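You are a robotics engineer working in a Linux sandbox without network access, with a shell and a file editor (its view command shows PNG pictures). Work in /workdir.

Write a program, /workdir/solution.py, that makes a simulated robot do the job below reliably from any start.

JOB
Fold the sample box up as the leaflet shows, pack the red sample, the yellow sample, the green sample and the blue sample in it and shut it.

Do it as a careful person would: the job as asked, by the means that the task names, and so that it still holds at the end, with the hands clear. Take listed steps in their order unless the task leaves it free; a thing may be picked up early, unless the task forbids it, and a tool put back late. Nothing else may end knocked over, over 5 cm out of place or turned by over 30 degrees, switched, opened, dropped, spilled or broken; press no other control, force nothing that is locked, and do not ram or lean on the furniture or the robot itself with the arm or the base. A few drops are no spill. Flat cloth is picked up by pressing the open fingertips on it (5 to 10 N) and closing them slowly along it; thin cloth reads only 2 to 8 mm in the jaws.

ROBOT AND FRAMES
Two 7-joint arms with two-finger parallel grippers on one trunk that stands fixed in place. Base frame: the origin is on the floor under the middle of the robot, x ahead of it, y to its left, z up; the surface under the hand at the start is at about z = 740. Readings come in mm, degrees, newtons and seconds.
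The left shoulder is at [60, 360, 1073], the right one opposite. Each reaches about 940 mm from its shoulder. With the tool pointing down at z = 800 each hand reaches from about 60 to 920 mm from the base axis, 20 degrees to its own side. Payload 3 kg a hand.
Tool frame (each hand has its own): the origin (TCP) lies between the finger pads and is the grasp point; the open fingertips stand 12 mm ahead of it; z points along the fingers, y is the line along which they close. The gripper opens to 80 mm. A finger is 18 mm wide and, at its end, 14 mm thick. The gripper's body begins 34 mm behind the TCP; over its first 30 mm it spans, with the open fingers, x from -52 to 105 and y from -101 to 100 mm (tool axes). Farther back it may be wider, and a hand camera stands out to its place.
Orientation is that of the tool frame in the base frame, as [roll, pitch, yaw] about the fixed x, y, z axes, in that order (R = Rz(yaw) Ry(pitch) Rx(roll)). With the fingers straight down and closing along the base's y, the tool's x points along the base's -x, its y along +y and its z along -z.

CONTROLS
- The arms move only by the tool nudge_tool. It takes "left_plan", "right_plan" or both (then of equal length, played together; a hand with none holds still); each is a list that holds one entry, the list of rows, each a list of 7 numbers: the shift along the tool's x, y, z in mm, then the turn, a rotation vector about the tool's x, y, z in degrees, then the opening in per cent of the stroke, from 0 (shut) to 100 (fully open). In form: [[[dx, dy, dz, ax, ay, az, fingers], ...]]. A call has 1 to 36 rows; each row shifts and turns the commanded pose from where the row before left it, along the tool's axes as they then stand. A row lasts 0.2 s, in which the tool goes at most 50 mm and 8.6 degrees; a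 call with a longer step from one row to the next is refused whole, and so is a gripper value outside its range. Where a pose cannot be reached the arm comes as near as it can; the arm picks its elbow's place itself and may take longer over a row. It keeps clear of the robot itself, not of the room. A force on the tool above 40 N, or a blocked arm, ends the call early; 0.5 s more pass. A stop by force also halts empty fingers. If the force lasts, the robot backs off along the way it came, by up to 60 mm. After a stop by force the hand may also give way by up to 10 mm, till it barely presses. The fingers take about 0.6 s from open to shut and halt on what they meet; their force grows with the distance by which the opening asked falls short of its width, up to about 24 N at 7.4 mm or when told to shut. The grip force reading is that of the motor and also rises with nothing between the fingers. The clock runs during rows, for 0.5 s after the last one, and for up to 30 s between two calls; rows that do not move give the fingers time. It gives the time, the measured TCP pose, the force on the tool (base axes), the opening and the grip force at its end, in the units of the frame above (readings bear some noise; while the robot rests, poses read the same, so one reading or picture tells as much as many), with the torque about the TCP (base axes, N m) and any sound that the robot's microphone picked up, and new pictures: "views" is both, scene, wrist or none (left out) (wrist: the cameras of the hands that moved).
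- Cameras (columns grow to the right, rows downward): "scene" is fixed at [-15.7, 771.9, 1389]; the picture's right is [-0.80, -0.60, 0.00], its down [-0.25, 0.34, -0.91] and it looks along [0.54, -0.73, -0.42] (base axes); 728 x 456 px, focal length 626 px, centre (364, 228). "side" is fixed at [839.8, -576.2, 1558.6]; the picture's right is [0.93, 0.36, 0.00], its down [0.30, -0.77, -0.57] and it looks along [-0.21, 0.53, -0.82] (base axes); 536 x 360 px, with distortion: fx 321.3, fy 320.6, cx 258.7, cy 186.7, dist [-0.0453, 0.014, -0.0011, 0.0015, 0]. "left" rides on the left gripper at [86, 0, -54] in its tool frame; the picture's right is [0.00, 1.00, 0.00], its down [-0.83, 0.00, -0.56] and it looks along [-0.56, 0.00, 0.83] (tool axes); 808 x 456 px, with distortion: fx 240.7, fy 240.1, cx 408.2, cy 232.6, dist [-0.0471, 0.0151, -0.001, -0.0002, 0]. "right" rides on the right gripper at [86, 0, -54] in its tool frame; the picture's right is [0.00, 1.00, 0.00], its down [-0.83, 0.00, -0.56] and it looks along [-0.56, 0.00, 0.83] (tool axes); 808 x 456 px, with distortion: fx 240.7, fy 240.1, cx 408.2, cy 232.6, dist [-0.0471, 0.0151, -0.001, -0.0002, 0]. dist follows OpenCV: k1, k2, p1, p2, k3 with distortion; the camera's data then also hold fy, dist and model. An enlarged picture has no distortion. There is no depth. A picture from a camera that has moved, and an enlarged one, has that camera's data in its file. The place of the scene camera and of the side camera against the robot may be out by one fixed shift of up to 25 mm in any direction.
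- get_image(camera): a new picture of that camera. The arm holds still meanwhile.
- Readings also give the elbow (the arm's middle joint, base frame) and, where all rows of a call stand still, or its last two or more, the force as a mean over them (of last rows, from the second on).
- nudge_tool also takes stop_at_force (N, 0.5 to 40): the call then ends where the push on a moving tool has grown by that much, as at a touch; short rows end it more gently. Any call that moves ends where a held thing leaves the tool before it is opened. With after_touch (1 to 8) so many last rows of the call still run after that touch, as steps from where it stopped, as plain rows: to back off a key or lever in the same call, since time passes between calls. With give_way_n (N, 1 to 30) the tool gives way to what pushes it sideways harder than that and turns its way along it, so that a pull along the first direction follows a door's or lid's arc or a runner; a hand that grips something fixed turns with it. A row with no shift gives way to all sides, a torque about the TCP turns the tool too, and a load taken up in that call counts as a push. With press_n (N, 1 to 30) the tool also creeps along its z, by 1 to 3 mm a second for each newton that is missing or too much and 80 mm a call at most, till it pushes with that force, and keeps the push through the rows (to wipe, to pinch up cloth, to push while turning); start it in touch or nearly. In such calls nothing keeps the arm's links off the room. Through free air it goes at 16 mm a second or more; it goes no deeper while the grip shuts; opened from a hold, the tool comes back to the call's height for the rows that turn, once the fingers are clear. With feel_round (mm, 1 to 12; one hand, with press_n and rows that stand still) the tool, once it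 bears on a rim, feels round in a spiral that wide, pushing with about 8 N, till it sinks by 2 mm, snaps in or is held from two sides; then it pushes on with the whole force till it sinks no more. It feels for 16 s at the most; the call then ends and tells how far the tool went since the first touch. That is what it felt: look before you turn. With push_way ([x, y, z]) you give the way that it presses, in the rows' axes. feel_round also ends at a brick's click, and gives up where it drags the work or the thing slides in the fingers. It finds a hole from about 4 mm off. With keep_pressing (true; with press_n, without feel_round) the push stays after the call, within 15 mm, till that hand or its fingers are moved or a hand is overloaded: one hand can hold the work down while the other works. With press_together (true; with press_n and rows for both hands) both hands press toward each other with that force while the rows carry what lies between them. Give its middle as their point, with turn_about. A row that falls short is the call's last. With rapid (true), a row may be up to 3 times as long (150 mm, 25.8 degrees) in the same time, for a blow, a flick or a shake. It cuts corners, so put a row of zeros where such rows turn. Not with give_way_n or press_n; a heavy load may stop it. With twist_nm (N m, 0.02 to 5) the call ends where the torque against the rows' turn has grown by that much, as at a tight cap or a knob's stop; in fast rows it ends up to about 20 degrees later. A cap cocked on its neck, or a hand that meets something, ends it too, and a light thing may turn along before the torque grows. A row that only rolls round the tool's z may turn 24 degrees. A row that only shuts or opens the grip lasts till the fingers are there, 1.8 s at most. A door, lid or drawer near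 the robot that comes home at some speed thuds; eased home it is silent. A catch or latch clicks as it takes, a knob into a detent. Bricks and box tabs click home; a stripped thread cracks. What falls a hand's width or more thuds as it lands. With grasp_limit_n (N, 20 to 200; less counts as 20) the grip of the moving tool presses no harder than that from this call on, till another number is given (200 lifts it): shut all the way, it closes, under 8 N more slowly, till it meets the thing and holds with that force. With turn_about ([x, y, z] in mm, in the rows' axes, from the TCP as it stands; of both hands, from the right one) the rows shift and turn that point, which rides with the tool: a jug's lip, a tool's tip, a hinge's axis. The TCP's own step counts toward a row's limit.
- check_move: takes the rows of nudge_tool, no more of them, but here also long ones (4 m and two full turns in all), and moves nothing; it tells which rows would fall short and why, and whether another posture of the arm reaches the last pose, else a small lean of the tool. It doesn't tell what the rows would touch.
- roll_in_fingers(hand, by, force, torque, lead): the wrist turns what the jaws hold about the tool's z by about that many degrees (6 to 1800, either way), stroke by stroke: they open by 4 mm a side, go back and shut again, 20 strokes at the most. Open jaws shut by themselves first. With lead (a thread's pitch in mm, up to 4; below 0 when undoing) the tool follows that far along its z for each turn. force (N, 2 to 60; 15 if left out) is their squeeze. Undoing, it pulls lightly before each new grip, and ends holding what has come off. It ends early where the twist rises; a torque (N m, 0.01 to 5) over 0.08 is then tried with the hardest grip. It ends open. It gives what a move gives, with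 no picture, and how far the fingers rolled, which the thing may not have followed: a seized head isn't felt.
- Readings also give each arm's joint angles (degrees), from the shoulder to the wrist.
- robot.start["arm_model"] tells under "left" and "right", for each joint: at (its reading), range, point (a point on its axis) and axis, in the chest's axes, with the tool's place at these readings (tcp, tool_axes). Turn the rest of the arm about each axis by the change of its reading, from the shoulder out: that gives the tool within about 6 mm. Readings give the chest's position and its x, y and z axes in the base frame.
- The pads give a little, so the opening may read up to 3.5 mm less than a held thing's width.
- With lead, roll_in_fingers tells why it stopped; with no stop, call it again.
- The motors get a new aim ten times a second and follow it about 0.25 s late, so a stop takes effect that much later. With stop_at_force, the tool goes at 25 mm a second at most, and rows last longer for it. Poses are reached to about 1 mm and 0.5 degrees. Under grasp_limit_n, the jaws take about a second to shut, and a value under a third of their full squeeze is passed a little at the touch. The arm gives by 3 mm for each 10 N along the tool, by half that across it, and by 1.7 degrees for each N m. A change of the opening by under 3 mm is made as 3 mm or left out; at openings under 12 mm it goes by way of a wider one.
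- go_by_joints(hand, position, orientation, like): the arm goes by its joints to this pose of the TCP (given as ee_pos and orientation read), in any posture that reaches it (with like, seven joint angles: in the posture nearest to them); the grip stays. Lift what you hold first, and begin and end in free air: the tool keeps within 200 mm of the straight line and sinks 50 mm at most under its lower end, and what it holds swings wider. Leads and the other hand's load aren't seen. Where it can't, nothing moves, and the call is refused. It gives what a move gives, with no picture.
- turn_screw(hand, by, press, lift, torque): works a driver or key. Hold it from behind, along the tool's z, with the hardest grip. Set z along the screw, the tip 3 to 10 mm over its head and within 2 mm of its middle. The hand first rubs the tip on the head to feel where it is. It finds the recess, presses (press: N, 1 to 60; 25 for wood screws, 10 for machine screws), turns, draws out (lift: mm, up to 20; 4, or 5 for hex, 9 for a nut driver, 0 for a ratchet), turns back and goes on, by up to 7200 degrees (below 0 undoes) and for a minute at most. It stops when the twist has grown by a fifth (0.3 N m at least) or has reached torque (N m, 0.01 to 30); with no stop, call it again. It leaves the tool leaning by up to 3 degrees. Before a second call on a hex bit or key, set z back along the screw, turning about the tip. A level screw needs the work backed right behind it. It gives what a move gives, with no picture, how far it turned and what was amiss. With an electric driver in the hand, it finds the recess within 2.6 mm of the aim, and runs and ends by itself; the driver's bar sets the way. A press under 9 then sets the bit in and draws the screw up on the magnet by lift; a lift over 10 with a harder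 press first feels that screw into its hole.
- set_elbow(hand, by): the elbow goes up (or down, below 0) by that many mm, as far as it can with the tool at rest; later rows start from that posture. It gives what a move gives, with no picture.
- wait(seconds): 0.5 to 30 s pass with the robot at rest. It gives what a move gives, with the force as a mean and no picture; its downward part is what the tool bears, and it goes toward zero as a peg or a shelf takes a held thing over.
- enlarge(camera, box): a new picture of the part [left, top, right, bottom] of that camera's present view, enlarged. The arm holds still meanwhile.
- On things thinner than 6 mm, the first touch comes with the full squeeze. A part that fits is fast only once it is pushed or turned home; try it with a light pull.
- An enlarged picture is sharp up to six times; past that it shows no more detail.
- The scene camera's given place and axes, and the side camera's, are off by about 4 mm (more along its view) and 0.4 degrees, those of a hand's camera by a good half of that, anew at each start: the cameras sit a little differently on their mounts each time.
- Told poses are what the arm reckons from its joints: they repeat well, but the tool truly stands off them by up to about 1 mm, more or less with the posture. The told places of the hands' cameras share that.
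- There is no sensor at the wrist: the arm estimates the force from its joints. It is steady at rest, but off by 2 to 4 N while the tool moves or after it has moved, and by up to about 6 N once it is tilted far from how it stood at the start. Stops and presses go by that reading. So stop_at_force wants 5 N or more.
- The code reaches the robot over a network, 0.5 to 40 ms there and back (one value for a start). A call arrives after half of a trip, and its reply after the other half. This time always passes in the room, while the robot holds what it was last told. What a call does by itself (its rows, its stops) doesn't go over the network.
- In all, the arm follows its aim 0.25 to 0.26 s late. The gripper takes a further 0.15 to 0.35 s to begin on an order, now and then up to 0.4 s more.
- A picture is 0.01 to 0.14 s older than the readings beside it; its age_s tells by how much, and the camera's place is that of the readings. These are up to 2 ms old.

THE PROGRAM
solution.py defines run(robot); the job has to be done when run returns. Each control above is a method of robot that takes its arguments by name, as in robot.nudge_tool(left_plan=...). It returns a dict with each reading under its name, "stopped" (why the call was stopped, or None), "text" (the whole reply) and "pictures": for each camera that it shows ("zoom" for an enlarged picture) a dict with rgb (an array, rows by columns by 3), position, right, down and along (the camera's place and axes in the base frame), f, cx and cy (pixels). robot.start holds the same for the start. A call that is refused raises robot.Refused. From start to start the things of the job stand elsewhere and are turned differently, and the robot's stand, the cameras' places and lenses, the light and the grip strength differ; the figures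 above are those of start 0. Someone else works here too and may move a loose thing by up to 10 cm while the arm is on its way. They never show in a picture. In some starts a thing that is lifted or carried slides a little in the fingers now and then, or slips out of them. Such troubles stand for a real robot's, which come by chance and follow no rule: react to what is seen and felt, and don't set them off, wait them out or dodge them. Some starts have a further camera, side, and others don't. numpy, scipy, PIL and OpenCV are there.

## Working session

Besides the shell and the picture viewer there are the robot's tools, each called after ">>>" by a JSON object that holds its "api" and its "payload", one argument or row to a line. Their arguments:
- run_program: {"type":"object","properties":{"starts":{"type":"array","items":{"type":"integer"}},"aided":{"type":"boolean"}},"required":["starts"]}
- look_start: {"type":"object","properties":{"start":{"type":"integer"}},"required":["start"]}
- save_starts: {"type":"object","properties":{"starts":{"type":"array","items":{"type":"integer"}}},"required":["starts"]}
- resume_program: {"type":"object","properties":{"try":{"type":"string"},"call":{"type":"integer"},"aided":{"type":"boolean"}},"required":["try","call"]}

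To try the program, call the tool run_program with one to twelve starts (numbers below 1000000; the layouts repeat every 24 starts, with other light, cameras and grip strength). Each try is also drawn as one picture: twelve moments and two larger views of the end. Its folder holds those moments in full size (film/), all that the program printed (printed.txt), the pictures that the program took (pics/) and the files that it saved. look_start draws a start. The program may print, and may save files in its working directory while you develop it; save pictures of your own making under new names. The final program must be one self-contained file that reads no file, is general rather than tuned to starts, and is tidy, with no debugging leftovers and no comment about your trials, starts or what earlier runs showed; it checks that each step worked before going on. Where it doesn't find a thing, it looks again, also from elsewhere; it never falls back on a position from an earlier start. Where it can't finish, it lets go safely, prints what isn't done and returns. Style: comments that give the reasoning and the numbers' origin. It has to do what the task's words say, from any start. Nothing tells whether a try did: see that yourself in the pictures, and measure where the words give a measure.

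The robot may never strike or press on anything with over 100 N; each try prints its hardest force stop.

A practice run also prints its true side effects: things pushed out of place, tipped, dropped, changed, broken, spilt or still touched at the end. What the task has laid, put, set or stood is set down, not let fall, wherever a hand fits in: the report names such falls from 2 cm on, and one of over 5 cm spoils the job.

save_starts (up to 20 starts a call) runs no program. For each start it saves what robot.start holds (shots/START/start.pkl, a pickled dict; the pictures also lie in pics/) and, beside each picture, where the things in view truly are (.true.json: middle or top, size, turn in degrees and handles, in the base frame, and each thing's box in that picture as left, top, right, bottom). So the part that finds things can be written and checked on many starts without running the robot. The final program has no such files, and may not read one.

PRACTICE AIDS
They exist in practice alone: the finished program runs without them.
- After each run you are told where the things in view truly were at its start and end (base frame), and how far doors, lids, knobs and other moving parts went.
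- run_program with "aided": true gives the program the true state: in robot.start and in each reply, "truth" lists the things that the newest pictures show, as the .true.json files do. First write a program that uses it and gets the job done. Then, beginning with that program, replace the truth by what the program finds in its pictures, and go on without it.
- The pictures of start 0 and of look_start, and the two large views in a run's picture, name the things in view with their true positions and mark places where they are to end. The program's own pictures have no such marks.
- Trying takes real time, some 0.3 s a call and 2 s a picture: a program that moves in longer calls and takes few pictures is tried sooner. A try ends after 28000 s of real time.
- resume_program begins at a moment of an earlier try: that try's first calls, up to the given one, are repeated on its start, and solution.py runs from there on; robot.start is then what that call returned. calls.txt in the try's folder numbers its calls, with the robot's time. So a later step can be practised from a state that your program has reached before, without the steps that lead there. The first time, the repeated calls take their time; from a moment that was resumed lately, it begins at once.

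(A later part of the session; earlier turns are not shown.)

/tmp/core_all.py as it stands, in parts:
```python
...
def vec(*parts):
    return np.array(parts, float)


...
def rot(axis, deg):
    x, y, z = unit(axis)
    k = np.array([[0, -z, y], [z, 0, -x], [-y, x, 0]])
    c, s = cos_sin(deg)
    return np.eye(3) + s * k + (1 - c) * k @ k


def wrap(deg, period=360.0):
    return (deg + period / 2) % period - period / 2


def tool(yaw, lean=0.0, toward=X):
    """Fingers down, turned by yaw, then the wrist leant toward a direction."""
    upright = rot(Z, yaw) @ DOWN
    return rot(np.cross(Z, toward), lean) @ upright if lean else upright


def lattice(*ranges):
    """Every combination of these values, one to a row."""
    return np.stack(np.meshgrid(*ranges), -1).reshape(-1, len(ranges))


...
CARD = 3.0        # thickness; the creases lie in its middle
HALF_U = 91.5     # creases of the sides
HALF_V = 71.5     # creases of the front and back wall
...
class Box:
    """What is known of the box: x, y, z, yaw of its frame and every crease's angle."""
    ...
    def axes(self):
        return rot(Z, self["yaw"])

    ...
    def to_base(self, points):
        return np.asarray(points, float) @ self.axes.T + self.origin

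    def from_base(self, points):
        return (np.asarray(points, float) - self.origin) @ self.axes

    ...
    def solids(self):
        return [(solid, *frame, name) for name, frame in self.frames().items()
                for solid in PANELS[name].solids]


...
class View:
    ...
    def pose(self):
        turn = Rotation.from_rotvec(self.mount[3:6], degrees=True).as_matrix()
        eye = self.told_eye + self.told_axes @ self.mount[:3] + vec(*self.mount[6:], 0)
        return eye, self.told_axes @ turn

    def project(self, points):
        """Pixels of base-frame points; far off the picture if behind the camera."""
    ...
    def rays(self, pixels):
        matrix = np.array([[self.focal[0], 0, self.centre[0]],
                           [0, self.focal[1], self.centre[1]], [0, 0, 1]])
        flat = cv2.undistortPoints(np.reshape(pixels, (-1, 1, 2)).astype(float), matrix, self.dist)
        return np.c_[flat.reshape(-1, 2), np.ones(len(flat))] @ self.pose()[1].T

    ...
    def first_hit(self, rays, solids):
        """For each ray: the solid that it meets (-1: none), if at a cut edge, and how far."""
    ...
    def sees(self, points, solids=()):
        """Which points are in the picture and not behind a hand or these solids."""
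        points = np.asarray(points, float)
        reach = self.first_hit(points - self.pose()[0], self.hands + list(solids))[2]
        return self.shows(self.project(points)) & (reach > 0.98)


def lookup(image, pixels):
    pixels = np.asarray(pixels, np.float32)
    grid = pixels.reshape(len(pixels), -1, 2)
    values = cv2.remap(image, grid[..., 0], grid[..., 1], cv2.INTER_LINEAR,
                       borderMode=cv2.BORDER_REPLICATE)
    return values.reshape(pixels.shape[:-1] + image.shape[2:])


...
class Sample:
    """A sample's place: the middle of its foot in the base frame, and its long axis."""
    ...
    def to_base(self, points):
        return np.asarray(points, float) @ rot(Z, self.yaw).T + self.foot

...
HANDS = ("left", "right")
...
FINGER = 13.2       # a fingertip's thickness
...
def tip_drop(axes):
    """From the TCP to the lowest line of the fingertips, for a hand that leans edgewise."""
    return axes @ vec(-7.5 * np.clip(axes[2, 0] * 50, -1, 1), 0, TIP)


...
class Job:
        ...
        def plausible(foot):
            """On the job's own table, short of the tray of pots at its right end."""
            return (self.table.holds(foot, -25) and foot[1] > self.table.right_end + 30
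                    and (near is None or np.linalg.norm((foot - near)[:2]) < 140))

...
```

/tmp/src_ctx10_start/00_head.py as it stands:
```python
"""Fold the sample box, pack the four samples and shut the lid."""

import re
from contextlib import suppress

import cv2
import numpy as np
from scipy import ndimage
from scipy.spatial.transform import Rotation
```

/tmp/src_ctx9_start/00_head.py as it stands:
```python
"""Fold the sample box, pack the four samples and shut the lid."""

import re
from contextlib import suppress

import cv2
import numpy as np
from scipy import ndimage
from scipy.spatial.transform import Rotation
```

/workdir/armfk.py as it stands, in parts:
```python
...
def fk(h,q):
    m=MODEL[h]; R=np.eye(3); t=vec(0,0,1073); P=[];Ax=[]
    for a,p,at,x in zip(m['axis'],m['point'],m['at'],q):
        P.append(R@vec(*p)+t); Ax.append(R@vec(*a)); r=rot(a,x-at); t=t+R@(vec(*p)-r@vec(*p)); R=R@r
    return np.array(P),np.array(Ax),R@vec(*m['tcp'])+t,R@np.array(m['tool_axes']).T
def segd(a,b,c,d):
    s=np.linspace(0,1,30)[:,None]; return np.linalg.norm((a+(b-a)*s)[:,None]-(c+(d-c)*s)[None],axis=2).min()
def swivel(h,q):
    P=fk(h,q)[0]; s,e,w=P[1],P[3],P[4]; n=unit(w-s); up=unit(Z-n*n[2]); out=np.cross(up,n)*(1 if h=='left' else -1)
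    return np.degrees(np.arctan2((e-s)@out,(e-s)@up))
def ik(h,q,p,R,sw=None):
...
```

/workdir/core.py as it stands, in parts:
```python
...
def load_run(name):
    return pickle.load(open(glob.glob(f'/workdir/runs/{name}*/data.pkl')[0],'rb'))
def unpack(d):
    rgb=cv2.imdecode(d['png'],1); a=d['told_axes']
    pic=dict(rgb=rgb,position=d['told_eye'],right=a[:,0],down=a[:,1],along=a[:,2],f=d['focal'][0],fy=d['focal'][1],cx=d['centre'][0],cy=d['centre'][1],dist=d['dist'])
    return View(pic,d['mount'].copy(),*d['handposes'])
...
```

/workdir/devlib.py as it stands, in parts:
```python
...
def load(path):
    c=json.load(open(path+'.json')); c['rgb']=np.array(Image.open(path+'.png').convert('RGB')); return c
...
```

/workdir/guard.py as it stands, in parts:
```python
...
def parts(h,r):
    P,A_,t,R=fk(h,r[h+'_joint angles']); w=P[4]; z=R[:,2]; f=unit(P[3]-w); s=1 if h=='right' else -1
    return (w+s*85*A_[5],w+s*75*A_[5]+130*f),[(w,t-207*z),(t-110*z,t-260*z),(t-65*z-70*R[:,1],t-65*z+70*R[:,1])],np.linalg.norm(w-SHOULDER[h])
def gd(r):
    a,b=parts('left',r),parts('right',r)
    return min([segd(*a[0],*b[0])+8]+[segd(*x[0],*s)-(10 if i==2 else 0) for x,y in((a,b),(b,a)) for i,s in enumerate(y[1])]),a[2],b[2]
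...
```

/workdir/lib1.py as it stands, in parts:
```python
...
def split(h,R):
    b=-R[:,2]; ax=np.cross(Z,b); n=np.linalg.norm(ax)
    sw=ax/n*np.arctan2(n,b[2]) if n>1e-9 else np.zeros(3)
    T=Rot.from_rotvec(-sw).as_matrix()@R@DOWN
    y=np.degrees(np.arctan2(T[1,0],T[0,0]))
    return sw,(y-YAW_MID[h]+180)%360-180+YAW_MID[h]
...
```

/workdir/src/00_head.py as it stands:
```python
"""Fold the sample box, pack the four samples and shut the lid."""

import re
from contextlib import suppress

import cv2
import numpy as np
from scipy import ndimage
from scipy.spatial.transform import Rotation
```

```bash
cd /workdir; cat > /tmp/g3.py <<'E'
import sys; sys.argv=['','none']; sys.path.insert(0,'/workdir')
exec(open('/workdir/guard.py').read())
D=load_run('073_start16'); C={n:r for n,_,r,_ in D['extra']['calls']}
def ev(s,x,y,lr,ll,swr,swl):
    b=Box({'x':x,'y':y,'z':740.}); r0=C[135 if s<0 else 87]; axes=tool(90,lr,-Y); al=tool(-90,ll,Y)
    ql=ik('left',r0['left_joint angles'],b.to_base(vec(-5-s*25,58,3)-tip_drop(al)),al,swl); out=[]; q=r0['right_joint angles']
    for o,z in ((51,0),(30,14),(0,35),(-20,30),(-32,10)):
        q=ik('right',q,b.to_base(vec(s*(HALF_U+o+FINGER),-55,z)-tip_drop(axes)),axes,swr)
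        g=gd({'left_joint angles':ql,'right_joint angles':q}); out.append(g)
    out=np.array(out); return f'{out[:,0].min():.0f}(L{out[0,1]:.0f} R{out[:,2].min():.0f})'
for s in (-1,1):
  for x,y in ((595,-250),(620,-228),(595,-150)):
    r0=4 if s<0 else 12; l0=15+3*s
    print(s,x,y,'now',ev(s,x,y,l0,8,r0,28),'lean24',ev(s,x,y,24,8,r0,28),'swR+15',ev(s,x,y,l0,8,r0+15,28),'swR+30',ev(s,x,y,l0,8,r0+30,28),'swL45',ev(s,x,y,l0,8,r0,45),'swL15',ev(s,x,y,l0,8,r0,15),'lean20+swR+20',ev(s,x,y,20,8,r0+20,28))
print(np.round(C[135]['right_joint angles']),np.round(C[125]['right_joint angles']))
E
python3 /tmp/g3.py
```

```text
-1 595 -250 now 99(L692 R342) lean24 143(L692 R355) swR+15 174(L692 R337) swR+30 183(L692 R356) swL45 112(L694 R342) swL15 86(L690 R342) lean20+swR+20 173(L692 R324)
-1 620 -228 now 99(L695 R361) lean24 138(L695 R376) swR+15 169(L695 R356) swR+30 177(L695 R376) swL45 111(L697 R361) swL15 87(L693 R361) lean20+swR+20 170(L695 R345)
-1 595 -150 now 115(L630 R362) lean24 145(L630 R375) swR+15 185(L630 R359) swR+30 185(L630 R376) swL45 134(L636 R362) swL15 95(L626 R362) lean20+swR+20 195(L630 R330)
1 595 -250 now 109(L659 R533) lean24 131(L659 R537) swR+15 129(L659 R534) swR+30 155(L659 R542) swL45 109(L663 R533) swL15 109(L656 R533) lean20+swR+20 141(L659 R535)
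1 620 -228 now 110(L660 R557) lean24 131(L660 R560) swR+15 131(L660 R558) swR+30 155(L660 R565) swL45 110(L664 R557) swL15 110(L658 R557) lean20+swR+20 142(L660 R559)
1 595 -150 now 115(L595 R541) lean24 132(L595 R543) swR+15 145(L595 R542) swR+30 168(L595 R551) swL45 115(L602 R541) swL15 115(L589 R541) lean20+swR+20 157(L595 R543)
[   0.   21.    7.  143.   32.   17. -114.] [  -6.    0.   14.  158.   32.   23. -111.]
```

```bash
cd /workdir; cat > /tmp/g4.py <<'E'
import sys; sys.argv=['','none']; sys.path.insert(0,'/workdir')
exec(open('/workdir/guard.py').read())
for run in ('073_start16','073_start4'):
    D=load_run(run); P=sorted(D['points']); C=D['extra']['calls']
    for a,b in zip(P,P[1:]+[9999]):
        c=[(gd(r)[0],n,r) for n,_,r,_ in C if a<n<=b]
        if not c: continue
        g,n,r=min(c,key=lambda x:x[0])
        if g>135 or 'side' in D['points'][a][0]: continue
        def var(dl,dr):
            q={h+'_joint angles':ik(h,r[h+'_joint angles'],*fk(h,r[h+'_joint angles'])[2:],swivel(h,r[h+'_joint angles'])+d) for h,d in zip(HANDS,(dl,dr))}
            return round(gd(q)[0])
        A,B=parts('left',r),parts('right',r)
        print(run[4:],D['points'][a][0],n,[round(segd(*x[0],*s)-(10 if i==2 else 0)) for x,y in((A,B),(B,A)) for i,s in enumerate(y[1])],'sw',[round(swivel(h,r[h+'_joint angles'])) for h in HANDS],'L+15',var(15,0),'R+15',var(0,15),'both',var(15,15))
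E
python3 /tmp/g4.py; cat src/80*
```

```text
start16 turn_ear[-1, 1] 211 [189, 179, 130, 227, 226, 230] sw [36, 5] L+15 140 R+15 130 both 140
start16 turn_ear[1, 1] 231 [295, 322, 330, 122, 120, 159] sw [32, 12] L+15 120 R+15 144 both 144
start16 raise_front 275 [219, 233, 275, 147, 131, 114] sw [27, 8] L+15 114 R+15 141 both 141
start16 roll_inner_wall 315 [262, 260, 324, 188, 161, 113] sw [27, 6] L+15 113 R+15 146 both 146
start4 turn_ear[-1, 1] 238 [140, 132, 106, 221, 241, 239] sw [20, 3] L+15 119 R+15 106 both 119
start4 turn_ear[1, 1] 258 [262, 292, 298, 134, 132, 168] sw [18, 11] L+15 132 R+15 154 both 154
start4 raise_front 301 [217, 219, 263, 169, 155, 128] sw [17, 8] L+15 128 R+15 154 both 154
start4 roll_inner_wall 342 [255, 246, 310, 204, 181, 131] sw [17, 6] L+15 131 R+15 163 both 163
# ---------------------------------------------------------------------------
# The back wall and the lid with its wings and flap
# ---------------------------------------------------------------------------

HIGH = 230.0  # clears the lid when it stands up
# For the wings and the flap: a point on the crease, the way out, the way along the crease.
HEMS = {("wing", 1): (vec(LID_U, -216, 0), X, -Y), ("wing", -1): (vec(-LID_U, -216, 0), -X, -Y),
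        "flap": (vec(0, FLAP_V, 0), -Y, -X)}
LEANING = {"back": (-2, 95), "lid": (-4, 100)}


def raise_back(rig, work, length):
    """Tip the tray toward the left hand, so that the right gets a finger under the lid's end.

    length is how far that end lies from the back wall's crease.
    """
    def tipped(angle, opening=0):
        pivot, turn = vec(0, HALF_V + CARD / 2, 0), rot(X, -angle)
        return pivot + turn @ (vec(-20, 68.5, 40) - pivot), turn @ tool(0), opening

    axes, opening = tool(0, 40, -Y), 60 if rig.box["flap"] < 20 else 80

    def hook(v, z):
        """The tip of the lower pad at (v, z)."""
        return vec(20, v, z) - TIP * axes[:, 2] + opening / 2 * axes[:, 1], axes, opening

    def arc(angle, radius=length - 20):
        c, s = cos_sin(angle)
        return hook(-HALF_V - radius * c, radius * s)

    rig.hover("right", hook(-85 - length, 0), HIGH)
    come_over(rig, "left", tipped(0, 40), 110)
    rig.descend("left", tipped(0, 40))
    rig.grip("left", 0)
    if not 5 < rig.width("left") < 13:
        raise Trouble("the front wall is not in the jaws")
    # The hold serves to set the box square again, which the folding has nudged.
    rig.box = rig.box.changed({key: work[key] for key in PLACE})
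    rig.go("left", tipped(0), step=6, turn=3)
    rig.hover("right", hook(-85 - length, 0), HIGH)
    rig.go("left", *sweep(tipped, 0, 15, 5), step=5, turn=3)
    rig.go("right", hook(-80 - length, 75), step=20)
    rig.sync("right")
    under = 21 if rig.box["flap"] < 20 else 24
    hooked = 32 if rig.box["flap"] < 20 else 45
    rig.go("right", arc(under), *sweep(arc, under, hooked, 3), step=10)
    rig.go("left", *sweep(tipped, 15, 0, 5), (tipped(0)[0] - 3 * Z, None, None), step=4, turn=3)
    rig.go("right", *sweep(arc, hooked, 98, 12), step=12)
    rig.wait(SET_TIME)
    rig.go("right", *sweep(arc, 98, 37, 9), arc(37, length + 30), arc(50, length + 80), step=15)
    rig.grip("left", 50)
    rig.rise("left", 110, step=20)
    rig.box = rig.box.changed({"back": 41, "lid": 9})


def bend_in_air(rig, name):
    """Pinch a wing or the flap of the leaning lid and turn the hand about its crease."""
    hinge, outward, along = HEMS[name]
    # The fingers come 30 degrees off a wing's crease: any squarer, the arm would not reach.
    cone, aside = (90, 0) if name == "flap" else (30, FINGER_HALF)
    flip = 180 * (name == ("wing", -1))  # keeps the last joint off its end

    def pinch(back, angle, lift=0.0, opening=0):
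        c, s = cos_sin(angle)
        spoke = c * outward + s * Z
        c, s = cos_sin(cone)
        behind, x = c * along + s * spoke, s * along - c * spoke
        turn, shift = unfold({"back": back})["lid"]
        return (turn @ (hinge + 24 * spoke + lift * Z + TIP * behind - aside * x) + shift,
                turn @ np.stack([x, np.cross(x, behind), -behind], 1) @ rot(Z, flip), opening)

    rig.hover("right", pinch(35, 45, 60, 80), HIGH)
    hold_down(rig, "left", 0, 28, tool(-90, 8, Y))
    # The open hand comes down half turned and a little too deep, so the lid meets its pad.
    lean = rig.box["back"] + 0.75 * rig.box["lid"] - 10
    rig.go("right", pinch(lean, 45, 60, 80), step=20)
    rig.sync("right")
    rig.go("right", pinch(lean, 45, 0, 80), step=10)
    rig.grip("right", 0)
    if not 0.5 < rig.width("right") < 6:
        raise Trouble("the card is not in the jaws")
    # By the flap, which comes last, the lid is laid down again.
    end = 0 if name == "flap" else 45
    rig.go("right", *sweep(pinch, (lean, 45), (end, 98), 8), step=12)
    rig.wait(5 if name == "flap" else 0.5)
    rig.grip("right", 50)
    rig.shift("right", -60 * rig.aimed("right")[1][:, 2], step=20)
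    rig.rise("left", 110, step=20)
    rig.box = rig.box.changed({name: 50, **({"back": 6, "lid": 5} if name == "flap" else {})})


def crease_on_table(rig, name):
    """Lay a wing or the flap over onto the lid with one fingertip, the table backing the lid."""
    hinge, outward, _ = HEMS[name]
    # A wing must keep 95 degrees to pass inside the side. The flap must keep under 90: the
    # box has no latch, and only the flap's spring against the front wall holds the lid.
    if name == "flap":
        axes, lead, furthest = tool(0), 2, 128
    else:
        axes, lead, furthest, hinge = tool(90), 5, 165, hinge + 36 * Y

    def pad(out, z):
        """The outer pad so far beyond the crease, its tip so far above it."""
        return hinge + (out - 25) * outward + (z + TIP + CARD / 2) * Z, axes, 50

    def against(angle):
        """Leading a little, since the pushed lid gives way."""
        c, s = cos_sin(angle)
        return pad(26 * c + CARD / 2 * s - lead * min(1, (180 - angle) / 60), 26 * s - CARD / 2 * c)

    rig.hover("right", pad(42, 0), 130)
    hold_down(rig, "left", 0, 28, tool(-90, 8, Y))
    glance(rig, ["right"])
    # The pad takes the cut edge 10 mm above its tip, and by it draws the lid down flat.
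    edge = on_panel(name, rig.box.state, hinge + FLAP * outward) - hinge
    out, z = edge @ outward, edge[2] - CARD / 2 - 10
    rig.descend("right", pad(out + 16, z))
    rig.go("right", pad(out - 3, z), *sweep(against, 80, furthest, 8), step=4)
    rig.wait(SET_TIME)
    rig.go("right", *sweep(against, furthest, 90, 6), pad(12, 28), step=8)
    step_off(rig, "right", 100)
    rig.box = rig.box.changed({name: 0.59 * furthest})


def fold_lid(job):
    """Back wall up, wings and flap in. They set only on the table, so the wall goes up twice."""
    rig, work = job.rig, job.work

    def leaning():
        return rig.box["back"] > 25

    insist(job, "raising the back wall", lambda: raise_back(rig, work, -FLAP_V + FLAP - HALF_V), leaning, LEANING, HIGH)
    for name in HEMS:
        insist(job, "bending a wing or the flap", lambda: bend_in_air(rig, name),
               lambda: rig.box[name] > 35, {**LEANING, name: (-4, 110)}, HIGH)
    for name, least in (("flap", 64), (("wing", 1), 91), (("wing", -1), 91)):
        insist(job, "creasing a wing or the flap", lambda: crease_on_table(rig, name),
               lambda: rig.box[name] > least, {name: (20, 130)})
    insist(job, "raising the back wall", lambda: raise_back(rig, work, -FLAP_V - HALF_V), leaning, LEANING, HIGH)


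def shut_lid(rig):
    """The right hand swings the lid over while the left steadies the box, then tucks the flap in."""
    def on_lid(back, lid, lean=30):
        """The shut fingertips on the lid's outer face, 95 mm from its crease."""
        axes = tool(90, lean, -Y)
        turn, shift = unfold({"back": back, "lid": lid})["lid"]
        point = turn @ vec(0, LID_V - 95, -CARD / 2) + shift
        return point - TIP * axes[:, 2] - 7.5 * abs(turn[:, 2] @ axes[:, 0]) * turn[:, 2], axes, 0

    def corner(v, z):
        """The left hand, leaning back, with its fingertips' lowest corner at (v, z)."""
        axes = tool(-90, 25, Y)
        return vec(0, v, z) - axes @ vec(-FINGER_HALF, 0, TIP), axes, 80

    def on_flap(angle):
        _, v, z = on_panel("flap", {"back": 90.5, "lid": 69, "flap": angle}, (0, FLAP_V - FLAP, -CARD / 2))
        return corner(v - 1.2, z - 2.7)

    back, lid = rig.box["back"] - 5, rig.box["lid"] - 4
    lean = np.clip(80 - 0.52 * (back + lid), 30, 60)
    behind, axes, _ = on_lid(back, lid, lean)
    rig.hover("right", (behind + vec(0, -45, 100), axes, 0), HIGH)
    hold_down(rig, "left", 0, 70, tool(-90, 45, Y), newtons=20, top=RIM)
    behind, axes, _ = on_lid(back, lid, lean)
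    rig.go("right", (behind + vec(0, -45, 100), axes, 0), (behind + vec(0, -40, 5), axes, 0), step=20)
    rig.sync("right")
    upright = min(lid + 8, 58)
    rig.go("right", on_lid(back, lid, lean), *sweep(on_lid, (back, lid, lean), (88, upright, 30), 8),
           *sweep(on_lid, (88, upright), (90.5, 58), 6), step=12)
    # Straight up first: a finger that slid on the wall would drag the box along.
    rig.shift("left", 12 * Z, step=4)
    rig.shift("left", 40 * Y, step=10)
    rig.go("left", corner(95, 62), step=5)
    rig.go("right", on_lid(90.5, 69), step=6)
    rig.go("left", on_flap(rig.box["flap"]), *sweep(on_flap, rig.box["flap"], 102, 5), step=3, hold=1)
    for angle in (75, 81):
        rig.go("right", on_lid(90, angle), step=4, hold=1)
        if rig.force("right")[2] > 15:
            raise Trouble("the lid jams")
    rig.shift("left", vec(0, 30, 10), step=10)
    rig.shift("left", vec(0, 60, 60), step=20)
    # A little past level: the lid comes up again by some degrees.
    for angle in (86, 90, 93, 96):
        rig.go("right", on_lid(90, angle), step=4, hold=1)
        if rig.force("right")[2] > 12:
            break
    rig.wait(SET_TIME)
    rig.go("right", on_lid(90, 88), on_lid(90, 80), step=2)
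    rig.shift("right", vec(0, -50, 80), step=10)
    rig.box = rig.box.changed({"back": 88, "lid": 93, "flap": 86})
```

```bash
cd /workdir; python3 - <<'E'
from core import *
D=load_run('073_start11')
S=[s for s in D['extra']['sees'] if s['name']=='green'][-6:]
ims=[]
for s in S[:5]:
    v=unpack(s['views'][0]); t=Sample((670,-63,740),0)
    c=v.project(t.to_base([(0,0,15)]))[0].astype(int); sl=np.s_[max(c[1]-50,0):max(c[1]-50,0)+100,c[0]-70:c[0]+70]
    C=v.colour[sl]; tint=np.log((C[...,2]+.01)/(C[...,0]+.01)); tg=np.log((C[...,2]+.01)/(C[...,1]+.01))
    P=lambda p: lookup(v.colour,v.project(np.array([p],float)))[0].round(2)
    print(s['n'],'lining',lookup(v.colour,np.array([c],float))[0].round(2),'base',P((600,-140,743)),'wall',P((620,-84,770)),'table',P((700,-20,740)))
    a=cv2.applyColorMap(np.clip(128+tint*800,0,255).astype(np.uint8),cv2.COLORMAP_TURBO); b=cv2.applyColorMap(np.clip(C[...,1]*220,0,255).astype(np.uint8),cv2.COLORMAP_TURBO)
    ims.append(cv2.resize(np.vstack([a,b]),None,fx=2,fy=2,interpolation=0))
cv2.imwrite('/tmp/a.png',np.hstack(ims))
E
```

```text
643 lining [0.44 0.44 0.48] base [0.94 0.92 0.9 ] wall [0.57 0.57 0.53] table [0.79 0.73 0.62]
647 lining [0.37 0.4  0.42] base [0.89 0.89 0.88] wall [0.52 0.52 0.5 ] table [0.79 0.74 0.64]
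651 lining [0.44 0.45 0.5 ] base [0.79 0.79 0.79] wall [0.69 0.7  0.7 ] table [0.75 0.71 0.62]
655 lining [0.47 0.48 0.54] base [0.64 0.63 0.63] wall [0.76 0.78 0.78] table [0.71 0.68 0.59]
659 lining [0.34 0.35 0.39] base [0.87 0.87 0.87] wall [0.51 0.51 0.49] table [0.73 0.7  0.6 ]
```

View /tmp/a.png

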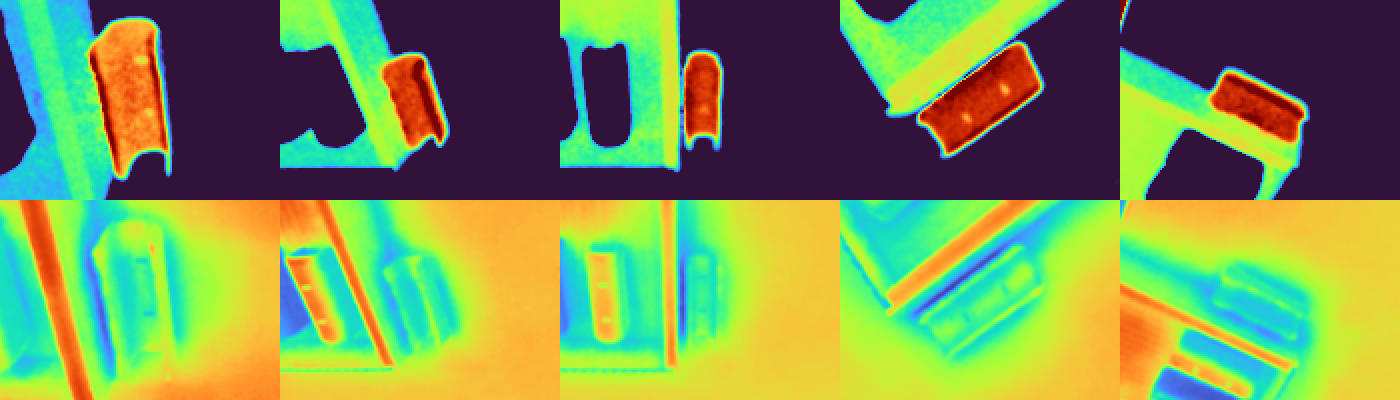

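```bash
cd /workdir; cat > src/50_samples.py <<'E'
# ---------------------------------------------------------------------------
# The samples: U-shaped covers, painted outside and grey inside
# ---------------------------------------------------------------------------

HUES = {"red": 355, "yellow": 47, "green": 141, "blue": 212}  # in packing order
SAMPLE_LENGTH, SAMPLE_WIDTH, SAMPLE_HEIGHT = 72.0, 25.0, 31.0
MIDDLE = SAMPLE_HEIGHT / 2 * Z


def make_ribs():
    """The ends of lines along a cover: up one straight wall, over the round back, down the other."""
    half = [(30, 12.5, 0), (34, 12.5, 6), (36, 12.5, 20), (35, 10.5, 26), (33, 6, 29.5)]
    section = half + [(30, 0, 31)] + [(x, -y, z) for x, y, z in reversed(half)]
    return np.array([[(-x, y, z), (x, y, z)] for x, y, z in section], float)


RIBS = make_ribs()


class Sample:
    """A sample's place: the middle of its foot in the base frame, and its long axis.

    One that has fallen may also slope along that axis and be rolled about it, both
    about its middle.
    """

    def __init__(self, foot, yaw, slope=0.0, roll=0.0):
        self.foot, self.yaw, self.slope, self.roll = np.asarray(foot, float), yaw, slope, roll
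        self.axes = rot(Z, yaw) @ rot(Y, slope)

    def to_base(self, points):
        return (np.asarray(points, float) - MIDDLE) @ self.axes.T + MIDDLE + self.foot

    def covers(self, points):
        local = (points - self.foot) @ rot(Z, self.yaw)
        return np.any(np.all(np.abs(local[:, :2]) < (SAMPLE_LENGTH / 2 - 1, SAMPLE_WIDTH / 2 - 1), 1))

    def ribs(self, grow=1.0):
        return self.to_base(MIDDLE + grow * (RIBS - MIDDLE) @ rot(X, self.roll).T)

    def outline(self, view, grow=1.0):
        return cv2.convexHull(view.project(self.ribs(grow)).reshape(-1, 2).astype(np.float32))[:, 0]

    def moved(self, step):
        """Shifted along, across and up, then turned in yaw, slope and roll."""
        return Sample(self.foot + rot(Z, self.yaw) @ step[:3], *(step[3:] + (self.yaw, self.slope, self.roll)))

    def reversed(self):
        """The same place, counted from the other end."""
        return Sample(self.foot, self.yaw + 180, -self.slope, -self.roll)


def paint_votes(view, name, box):
    """For each pixel, how well it suits this sample's paint and how well its lining, from -1 to 1.

    The limits part the paints from their look-alikes: the tan table and the brown cut
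    edges (yellow), the pale green bench next door, and the floor, half as bright as blue.
    The lining has a tenth more blue than red, which card has not, even in shade.
    """
    hue, saturation, value = cv2.split(cv2.cvtColor(view.colour, cv2.COLOR_RGB2HSV))
    least = {"red": (0.35, 0.25), "yellow": (0.48, 0.45), "green": (0.33, 0.25), "blue": (0.38, 0.55)}
    paints = {other: (np.abs(wrap(hue - own)) < 14) & (saturation > least[other][0]) & (value > least[other][1])
              for other, own in HUES.items()}
    lining = (view.colour[..., 2] > 1.06 * view.colour[..., 0]) & (saturation < 0.33) & (value < 0.7)
    pixels = lattice(np.arange(2, view.width, 4), np.arange(2, view.height, 4))
    standing = [solid for solid in box.solids() if solid[1][2, 2] < 0.95]
    hidden = view.first_hit(view.rays(pixels), view.hands + standing)[0] >= 0
    hidden = cv2.resize(hidden.reshape(view.height // 4, -1).astype(np.uint8), (view.width, view.height)) > 0
    votes = np.full((view.height, view.width, 2), -1, np.float32)
    votes[np.any(list(paints.values()), 0) | (view.colour[..., 1] < 0.42) | hidden] = 0
    votes[lining & ~hidden] = (-0.5, 1)
    votes[paints[name]] = (1, -0.3)
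    return votes


def votes_inside(votes, polygons):
    """The votes within these polygons, weighted by how much of each pixel they cover."""
    corners = np.reshape(polygons, (-1, 2))
    if not len(corners):
        return np.zeros((1, 1, 2))
    low = np.maximum(np.floor(corners.min(0)).astype(int) - 2, 0)
    high = np.minimum(np.ceil(corners.max(0)).astype(int) + 3, votes.shape[1::-1])
    if np.any(high <= low):
        return np.zeros((1, 1, 2))
    fine = 4  # drawn this much finer than the pixels
    cover = np.zeros(((high - low) * fine)[::-1], np.uint8)
    for polygon in np.round((np.asarray(polygons) - low + 0.5) * fine - 0.5).astype(np.int32):
        cv2.fillConvexPoly(cover, polygon, 255)
    cover = cv2.resize(cover, tuple(int(n) for n in high - low), interpolation=cv2.INTER_AREA)
    return cover[..., None] / np.float32(255) * votes[low[1]:high[1], low[0]:high[0]]


def sample_score(sample, views, votes):
    """Paint where its outer faces turn toward the camera, lining in the rest of its outline."""
    score, ribs = 0.0, sample.ribs()
    for view, v in zip(views, votes):
        pixels = view.project(ribs)
        faces = np.concatenate([pixels[:-1], pixels[1:, ::-1]], 1)
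        one, other = faces[:, 2] - faces[:, 0], faces[:, 3] - faces[:, 1]
        paint, lining = votes_inside(v, faces[one[:, 0] * other[:, 1] > one[:, 1] * other[:, 0]]).sum((0, 1))
        outline = cv2.convexHull(pixels.reshape(-1, 2).astype(np.float32))[:, 0]
        score += paint - lining + votes_inside(v, [outline])[..., 1].sum()
    return score


def likeness(sample, views, votes):
    """Share of the outline that looks as it should, less the paint just outside it."""
    area = spilt = 0.0
    for view, v in zip(views, votes):
        inner, outer = (votes_inside(v, [sample.outline(view, grow)])[..., 0] for grow in (1.0, 1.35))
        if inner.max() > 0 or view.sees([sample.foot + MIDDLE])[0]:
            area += cv2.contourArea(sample.outline(view))
            spilt += outer[outer > 0].sum() - inner[inner > 0].sum()
    return (sample_score(sample, views, votes) - 2 * spilt) / area if area else 0.0


def fit_sample(guesses, views, votes, floor, resting):
    """Move and turn the best of these guesses until it explains the most pixels."""
    def rated(sample):
        gap = sample.ribs()[..., 2].min() - floor(sample.foot)
        if resting or gap < 0:
            sample = sample.moved(vec(0, 0, -gap, 0, 0, 0))
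        return sample_score(sample, views, votes), sample

    steps = np.diag([1.0, 1, 1, 2, 3, 5])[[0, 1, 3] if resting else range(6)]
    best = max(map(rated, guesses), key=lambda r: r[0])
    for size in (6, 3, 1.5, 0.7, 0.35):
        for _ in range(8):
            trial = max((rated(best[1].moved(s * size * step)) for step in steps for s in (-1, 1)),
                        key=lambda r: r[0])
            if trial[0] <= best[0]:
                break
            best = trial
    return best[1]


def paint_patches(views, votes, level, plausible):
    """Patches of paint, each as the foot of a sample on the table and the way up its line of sight."""
    patches = []
    for view, v in zip(views, votes):
        _, _, stats, middles = cv2.connectedComponentsWithStats((v[..., 0] > 0).astype(np.uint8))
        eye = view.pose()[0]
        for area, ray in zip(stats[1:, cv2.CC_STAT_AREA], view.rays(middles)[1:]):
            depth = (level + MIDDLE[2] - eye[2]) / ray[2]
            foot = eye + depth * ray - MIDDLE
            # Upside down, a sample shows little more paint than its rims: 120 mm2 each.
            big = depth > 0 and area * (depth / view.focal[0]) ** 2 > 100
            if big and plausible(foot):
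                patches.append((-area, foot, ray / ray[2]))
    patches.sort(key=lambda patch: patch[0])
    return [(foot, up) for k, (_, foot, up) in enumerate(patches)
            if all(np.linalg.norm(foot - larger[1]) > 20 for larger in patches[:k])][:4]


def find_sample(name, views, box, level, plausible):
    """The sample that fits this paint best at a plausible place, or None."""
    def floor(foot):
        return level + CARD * np.all(np.abs(box.from_base(foot)[:2]) < (HALF_U, HALF_V))

    def consider(guesses, resting, handicap):
        fit = fit_sample(guesses, views, votes, floor, resting)
        if plausible(fit.foot):
            rated.append((likeness(fit, views, votes) - handicap, fit))

    votes = [paint_votes(view, name, box) for view in views]
    patches, yaws = paint_patches(views, votes, level, plausible), range(0, 180, 20)
    # Half hidden by a finger or a wall, a sample still rates 0.35.
    rated = [(0.3, None)]
    for foot, _ in patches:
        consider([Sample(foot, yaw) for yaw in yaws], True, 0.0)
    if max(rating for rating, _ in rated) < 0.8:
        # It may have fallen over, or onto something; only two views tell the height.
        for (foot, up), roll in product(patches, (0, 90, 180, 270)):
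            if roll:
                consider([Sample(foot, yaw, 0, roll) for yaw in yaws], True, 0.06)
            if len(views) > 1:
                consider([Sample(foot + height * up, yaw, slope, roll) for height, yaw, slope
                          in product((15, 30), yaws, (-35, 0, 35))], False, 0.12)
    return max(rated, key=lambda r: r[0])[1]
E
sed -i 's/^from contextlib import suppress/from contextlib import suppress\nfrom itertools import product/' src/00_head.py
cat > /tmp/resee.py <<'E'
import sys,time; sys.path.insert(0,'/workdir')
from core import *
import core
from multiprocessing import Pool
def one(a):
    run,s=a; views=[unpack(v) for v in s['views']]; box=Box(s['box']); T=s['truth']
    c=np.array(T['centre']); t=time.time()
    f=find_sample(s['name'],views,box,box['z'],lambda p:np.linalg.norm((p-c)[:2])<140); t=time.time()-t
    old=np.linalg.norm(s['fit'][0][:2]-c[:2]) if s['ok'] else -1
    dist=np.linalg.norm(views[0].pose()[0]-c)
    if f is None: return run,s['n'],s['name'],len(views),dist,old,-1,0,0,0,0,T['tilt'],t,0
    votes=[paint_votes(v,s['name'],box) for v in views]
    return run,s['n'],s['name'],len(views),dist,old,np.linalg.norm(f.foot[:2]-c[:2]),f.foot[2]+15.5-c[2],wrap(f.yaw-T['yaw'],180),f.slope,wrap(f.roll),T['tilt'],t,likeness(f,views,votes)
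if __name__=='__main__':
    jobs=[]; every=int(sys.argv[2]) if len(sys.argv)>2 else 1
    for d in sorted(glob.glob(f'/workdir/runs/{sys.argv[1]}*/data.pkl')):
        S=[s for s in pickle.load(open(d,'rb'))['extra'].get('sees',[]) if s['truth']]
        jobs+=[(d.split('/')[-2],s) for i,s in enumerate(S) if len(s['views'])!=2 or i%every==0 or s['truth']['tilt']>10]
    R=Pool(2).map(one,jobs); pickle.dump(R,open('/tmp/resee.pkl','wb'))
    for lo,hi in((0,200),(200,400),(400,900)):
        r=[x for x in R if lo<x[4]<=hi and x[11]<10]
        if not r: continue
        o=np.array([x[5] for x in r]); n=np.array([x[6] for x in r])
        print(lo,hi,len(r),'old none',(o<0).sum(),np.percentile(o[o>=0],[50,90,100]),'new none',(n<0).sum(),np.percentile(n[n>=0],[50,90,100]),'posture wrong',sum(abs(x[10])>30 or abs(x[9])>10 or abs(x[7])>8 for x in r),'time',np.percentile([x[12] for x in r],[50,100]),'like',np.percentile([x[13] for x in r],[10,50,90]))
    bad=[x for x in R if x[11]>10 or abs(x[10])>30 or abs(x[9])>10 or abs(x[7])>8 or x[6]>max(x[5]+3,5) or (x[6]<0)!=(x[5]<0)]
    print(len(bad),'run n name views dist old new dz dyaw slope roll tilt t like')
    for x in bad[:int(sys.argv[3]) if len(sys.argv)>3 else 30]: print(*[f'{y:.0f}' if isinstance(y,(float,np.floating)) else y for y in x[:-1]],f'{x[-1]:.2f}')
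E
cp /tmp/resee.py .; time python3 resee.py 073 7
```

```text
0 200 78 old none 0 [2.5  4.57 7.7 ] new none 0 [ 3.77  5.94 53.1 ] posture wrong 2 time [0.26 0.51] like [0.57 0.69 0.76]
200 400 6 old none 0 [2.35 5.01 7.08] new none 0 [3.5  5.47 6.05] posture wrong 0 time [0.72 1.38] like [0.49 0.54 0.76]
400 900 102 old none 2 [ 2.76  5.86 32.54] new none 3 [ 3.14  7.72 28.38] posture wrong 3 time [1.01 3.09] like [0.41 0.65 0.81]
28 run n name views dist old new dz dyaw slope roll tilt t like
073_start11 267 blue 2 569 5 8 1 -7 0 0 0 1 0.73
073_start11 480 green 2 612 9 28 23 -80 51 -180 0 1 0.50
073_start11 607 yellow 1 179 1 6 1 -2 0 0 0 0 0.67
073_start11 643 green 1 224 -1 -1 0 0 0 0 180 0 0.00
073_start11 647 green 1 430 -1 -1 0 0 0 0 180 0 0.00
073_start11 651 green 1 375 -1 -1 0 0 0 0 180 0 0.00
073_start11 655 green 1 341 -1 -1 0 0 0 0 180 0 0.00
073_start11 659 green 1 380 -1 2 1 0 0 -180 180 0 0.50
073_start11 663 green 1 426 -1 -1 0 0 0 0 180 0 0.00
073_start13 47 red 1 171 0 53 1 -1 0 -180 0 0 0.89
073_start13 74 yellow 1 133 2 6 1 -1 0 0 0 0 0.61
073_start13 84 yellow 1 171 0 6 1 -2 0 0 0 0 0.70
073_start13 144 blue 2 480 1 17 17 30 35 -163 0 1 0.54
073_start13 177 yellow 1 133 1 6 1 -2 0 0 0 0 0.65
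073_start16 44 blue 2 569 4 8 0 11 0 0 0 2 0.38
073_start16 263 green 2 474 12 -1 0 0 0 0 0 1 0.00
073_start2 143 green 2 388 2 6 1 2 0 0 0 1 0.50
073_start2 569 red 1 137 3 6 1 0 0 0 0 0 0.58
073_start2 632 green 1 195 3 6 1 0 0 0 0 0 0.69
073_start2 634 green 1 140 1 6 1 2 0 0 0 0 0.57
073_start4 44 blue 2 593 23 5 -2 7 0 -90 0 1 0.41
073_start4 557 red 1 176 1 5 1 0 0 0 0 0 0.67
073_start4 583 green 1 190 1 7 1 -2 0 0 0 0 0.65
073_start4 585 green 1 135 2 11 1 -4 0 0 0 0 0.54
073_start4 595 green 1 170 2 5 1 -1 0 0 0 0 0.68
073_start6 534 red 1 134 2 5 0 -1 0 0 0 0 0.62
073_start6 563 yellow 1 171 2 41 0 5 0 -180 0 0 0.86
073_start6 570 yellow 1 191 1 5 0 -0 0 0 0 0 0.69
real	1m34.979s
user	2m55.850s
sys	0m1.086s
```

```bash
cd /workdir; sed -i 's/one\[:, 0\] \* other\[:, 1\] > one\[:, 1\] \* other\[:, 0\]/one[:, 0] * other[:, 1] < one[:, 1] * other[:, 0]/' src/50_samples.py; time python3 resee.py 073 7
```

```text
0 200 78 old none 0 [2.5  4.57 7.7 ] new none 2 [ 5.55 11.89 78.75] posture wrong 74 time [0.3  0.51] like [0.39 0.58 0.66]
200 400 6 old none 0 [2.35 5.01 7.08] new none 0 [ 6.04 13.66 19.95] posture wrong 6 time [0.77 1.33] like [0.43 0.53 0.63]
400 900 102 old none 2 [ 2.76  5.86 32.54] new none 17 [ 7.61 25.46 77.61] posture wrong 84 time [1.14 2.8 ] like [0.   0.59 0.77]
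190 run n name views dist old new dz dyaw slope roll tilt t like
073_start11 28 red 4 609 1 -1 0 0 0 0 0 2 0.00
073_start11 28 yellow 4 628 2 5 1 4 0 -180 0 1 0.53
073_start11 28 green 4 722 2 78 77 -13 -35 -90 0 3 0.67
073_start11 28 blue 4 677 3 13 1 -5 0 -180 0 2 0.51
073_start11 35 yellow 1 183 1 1 1 0 0 -180 0 0 0.65
073_start11 37 yellow 1 125 1 4 1 2 0 -180 0 0 0.53
073_start11 47 yellow 1 164 1 3 1 -1 0 -180 0 0 0.62
073_start11 63 red 2 518 5 18 23 -6 -27 -146 0 1 0.44
073_start11 85 blue 2 570 5 10 1 -9 0 -180 0 1 0.64
073_start11 130 green 2 594 8 27 -2 -19 0 90 0 1 0.51
073_start11 194 yellow 2 540 3 9 1 0 0 -180 0 1 0.62
073_start11 267 blue 2 569 5 10 1 -8 0 -180 0 1 0.67
073_start11 311 green 2 593 6 11 1 -12 0 -180 0 1 0.56
073_start11 351 yellow 2 560 3 8 1 0 0 -180 0 1 0.75
073_start11 417 red 2 547 3 -1 0 0 0 0 0 1 0.00
073_start11 438 blue 2 590 4 20 16 -14 17 105 0 1 0.70
073_start11 480 green 2 612 9 26 22 -57 46 90 0 1 0.51
073_start11 524 yellow 2 538 3 8 1 0 0 -180 0 1 0.67
073_start11 569 red 2 545 3 -1 0 0 0 0 0 1 0.00
073_start11 576 red 1 187 4 6 1 1 0 -180 0 0 0.66
073_start11 578 red 1 130 3 6 1 -3 0 -180 0 0 0.48
073_start11 588 red 1 165 5 6 1 -1 0 -180 0 0 0.62
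073_start11 595 yellow 1 200 1 2 1 1 0 -180 0 0 0.65
073_start11 597 yellow 1 142 1 3 1 7 0 -180 0 0 0.39
073_start11 607 yellow 1 179 1 2 1 -5 0 -180 0 0 0.53
073_start11 614 green 1 213 2 1 1 1 0 -180 0 0 0.61
073_start11 616 green 1 148 1 2 1 -1 0 -180 0 0 0.50
073_start11 626 green 1 194 1 1 1 3 0 -180 0 0 0.51
073_start11 633 green 1 192 1 6 1 2 0 -180 0 0 0.50
073_start11 635 green 1 137 1 9 1 0 0 -180 0 0 0.36
real	1m47.152s
user	3m17.006s
sys	0m1.133s
```

```bash
cd /workdir; sed -i 's/one\[:, 0\] \* other\[:, 1\] < one\[:, 1\] \* other\[:, 0\]/one[:, 0] * other[:, 1] > one[:, 1] * other[:, 0]/' src/50_samples.py; cat > showsee.py <<'E'
import sys
from core import *
ims=[]
for a in sys.argv[1:]:
    run,n,name,*mode=a.split(':'); s=[s for s in load_run(run)['extra']['sees'] if s['n']==int(n) and s['name'].startswith(name)][0]; T=s['truth']; c=np.array(T['centre'],float)
    views=[unpack(v) for v in s['views']]; box=Box(s['box'])
    t=Sample(c-MIDDLE+.5*Z,T['yaw'],0,T['tilt'])
    if mode: t=find_sample(s['name'],views,box,box['z'],lambda p:np.linalg.norm((p-c)[:2])<140) or t
    for v in views[:2]:
        votes=paint_votes(v,s['name'],box); px=v.project(t.ribs()); m=v.project(c[None])[0]; r=max(22,int(np.abs(px-m).max()*1.15)); k=100/r
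        M=np.array([[k,0,100-k*m[0]],[0,k,100-k*m[1]]])
        im=cv2.warpAffine(v.rgb[...,::-1].copy(),M,(200,200),flags=cv2.INTER_CUBIC)
        vo=cv2.warpAffine(np.dstack([votes[...,1]*110+120,(votes.max(2)>-1)*90+20,votes[...,0]*110+120]).astype(np.uint8),M,(200,200),flags=0)
        q=(px-m)*k+100; faces=np.concatenate([q[:-1],q[1:,::-1]],1); o,p=faces[:,2]-faces[:,0],faces[:,3]-faces[:,1]
        cv2.polylines(vo,[cv2.convexHull(q.reshape(-1,2).astype(np.float32)).round().astype(np.int32)],True,(0,255,0),1)
        cv2.polylines(vo,list(faces[o[:,0]*p[:,1]>o[:,1]*p[:,0]].round().astype(np.int32)),True,(255,255,255),1)
        ims.append(np.vstack([im,vo])); print(a,f'{likeness(t,[v],[votes]):.2f}',end='; ')
while len(ims)%7: ims.append(ims[0]*0)
cv2.imwrite('/tmp/a.png',np.vstack([np.hstack(ims[i:i+7]) for i in range(0,len(ims),7)]))
E
python3 showsee.py 073_start4:585:g 073_start4:583:g 073_start13:74:y 073_start6:534:r 073_start13:47:r 073_start6:563:y 073_start2:634:g 073_start11:{643,647,651,655,659,663}:g
```

```text
073_start4:585:g 0.58; 073_start4:583:g 0.68; 073_start13:74:y 0.48; 073_start6:534:r 0.46; 073_start13:47:r 0.75; 073_start6:563:y 0.70; 073_start2:634:g 0.54; 073_start11:643:g 0.27; 073_start11:647:g 0.30; 073_start11:651:g 0.66; 073_start11:655:g 0.80; 073_start11:659:g 0.49; 073_start11:663:g 0.16; 
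```

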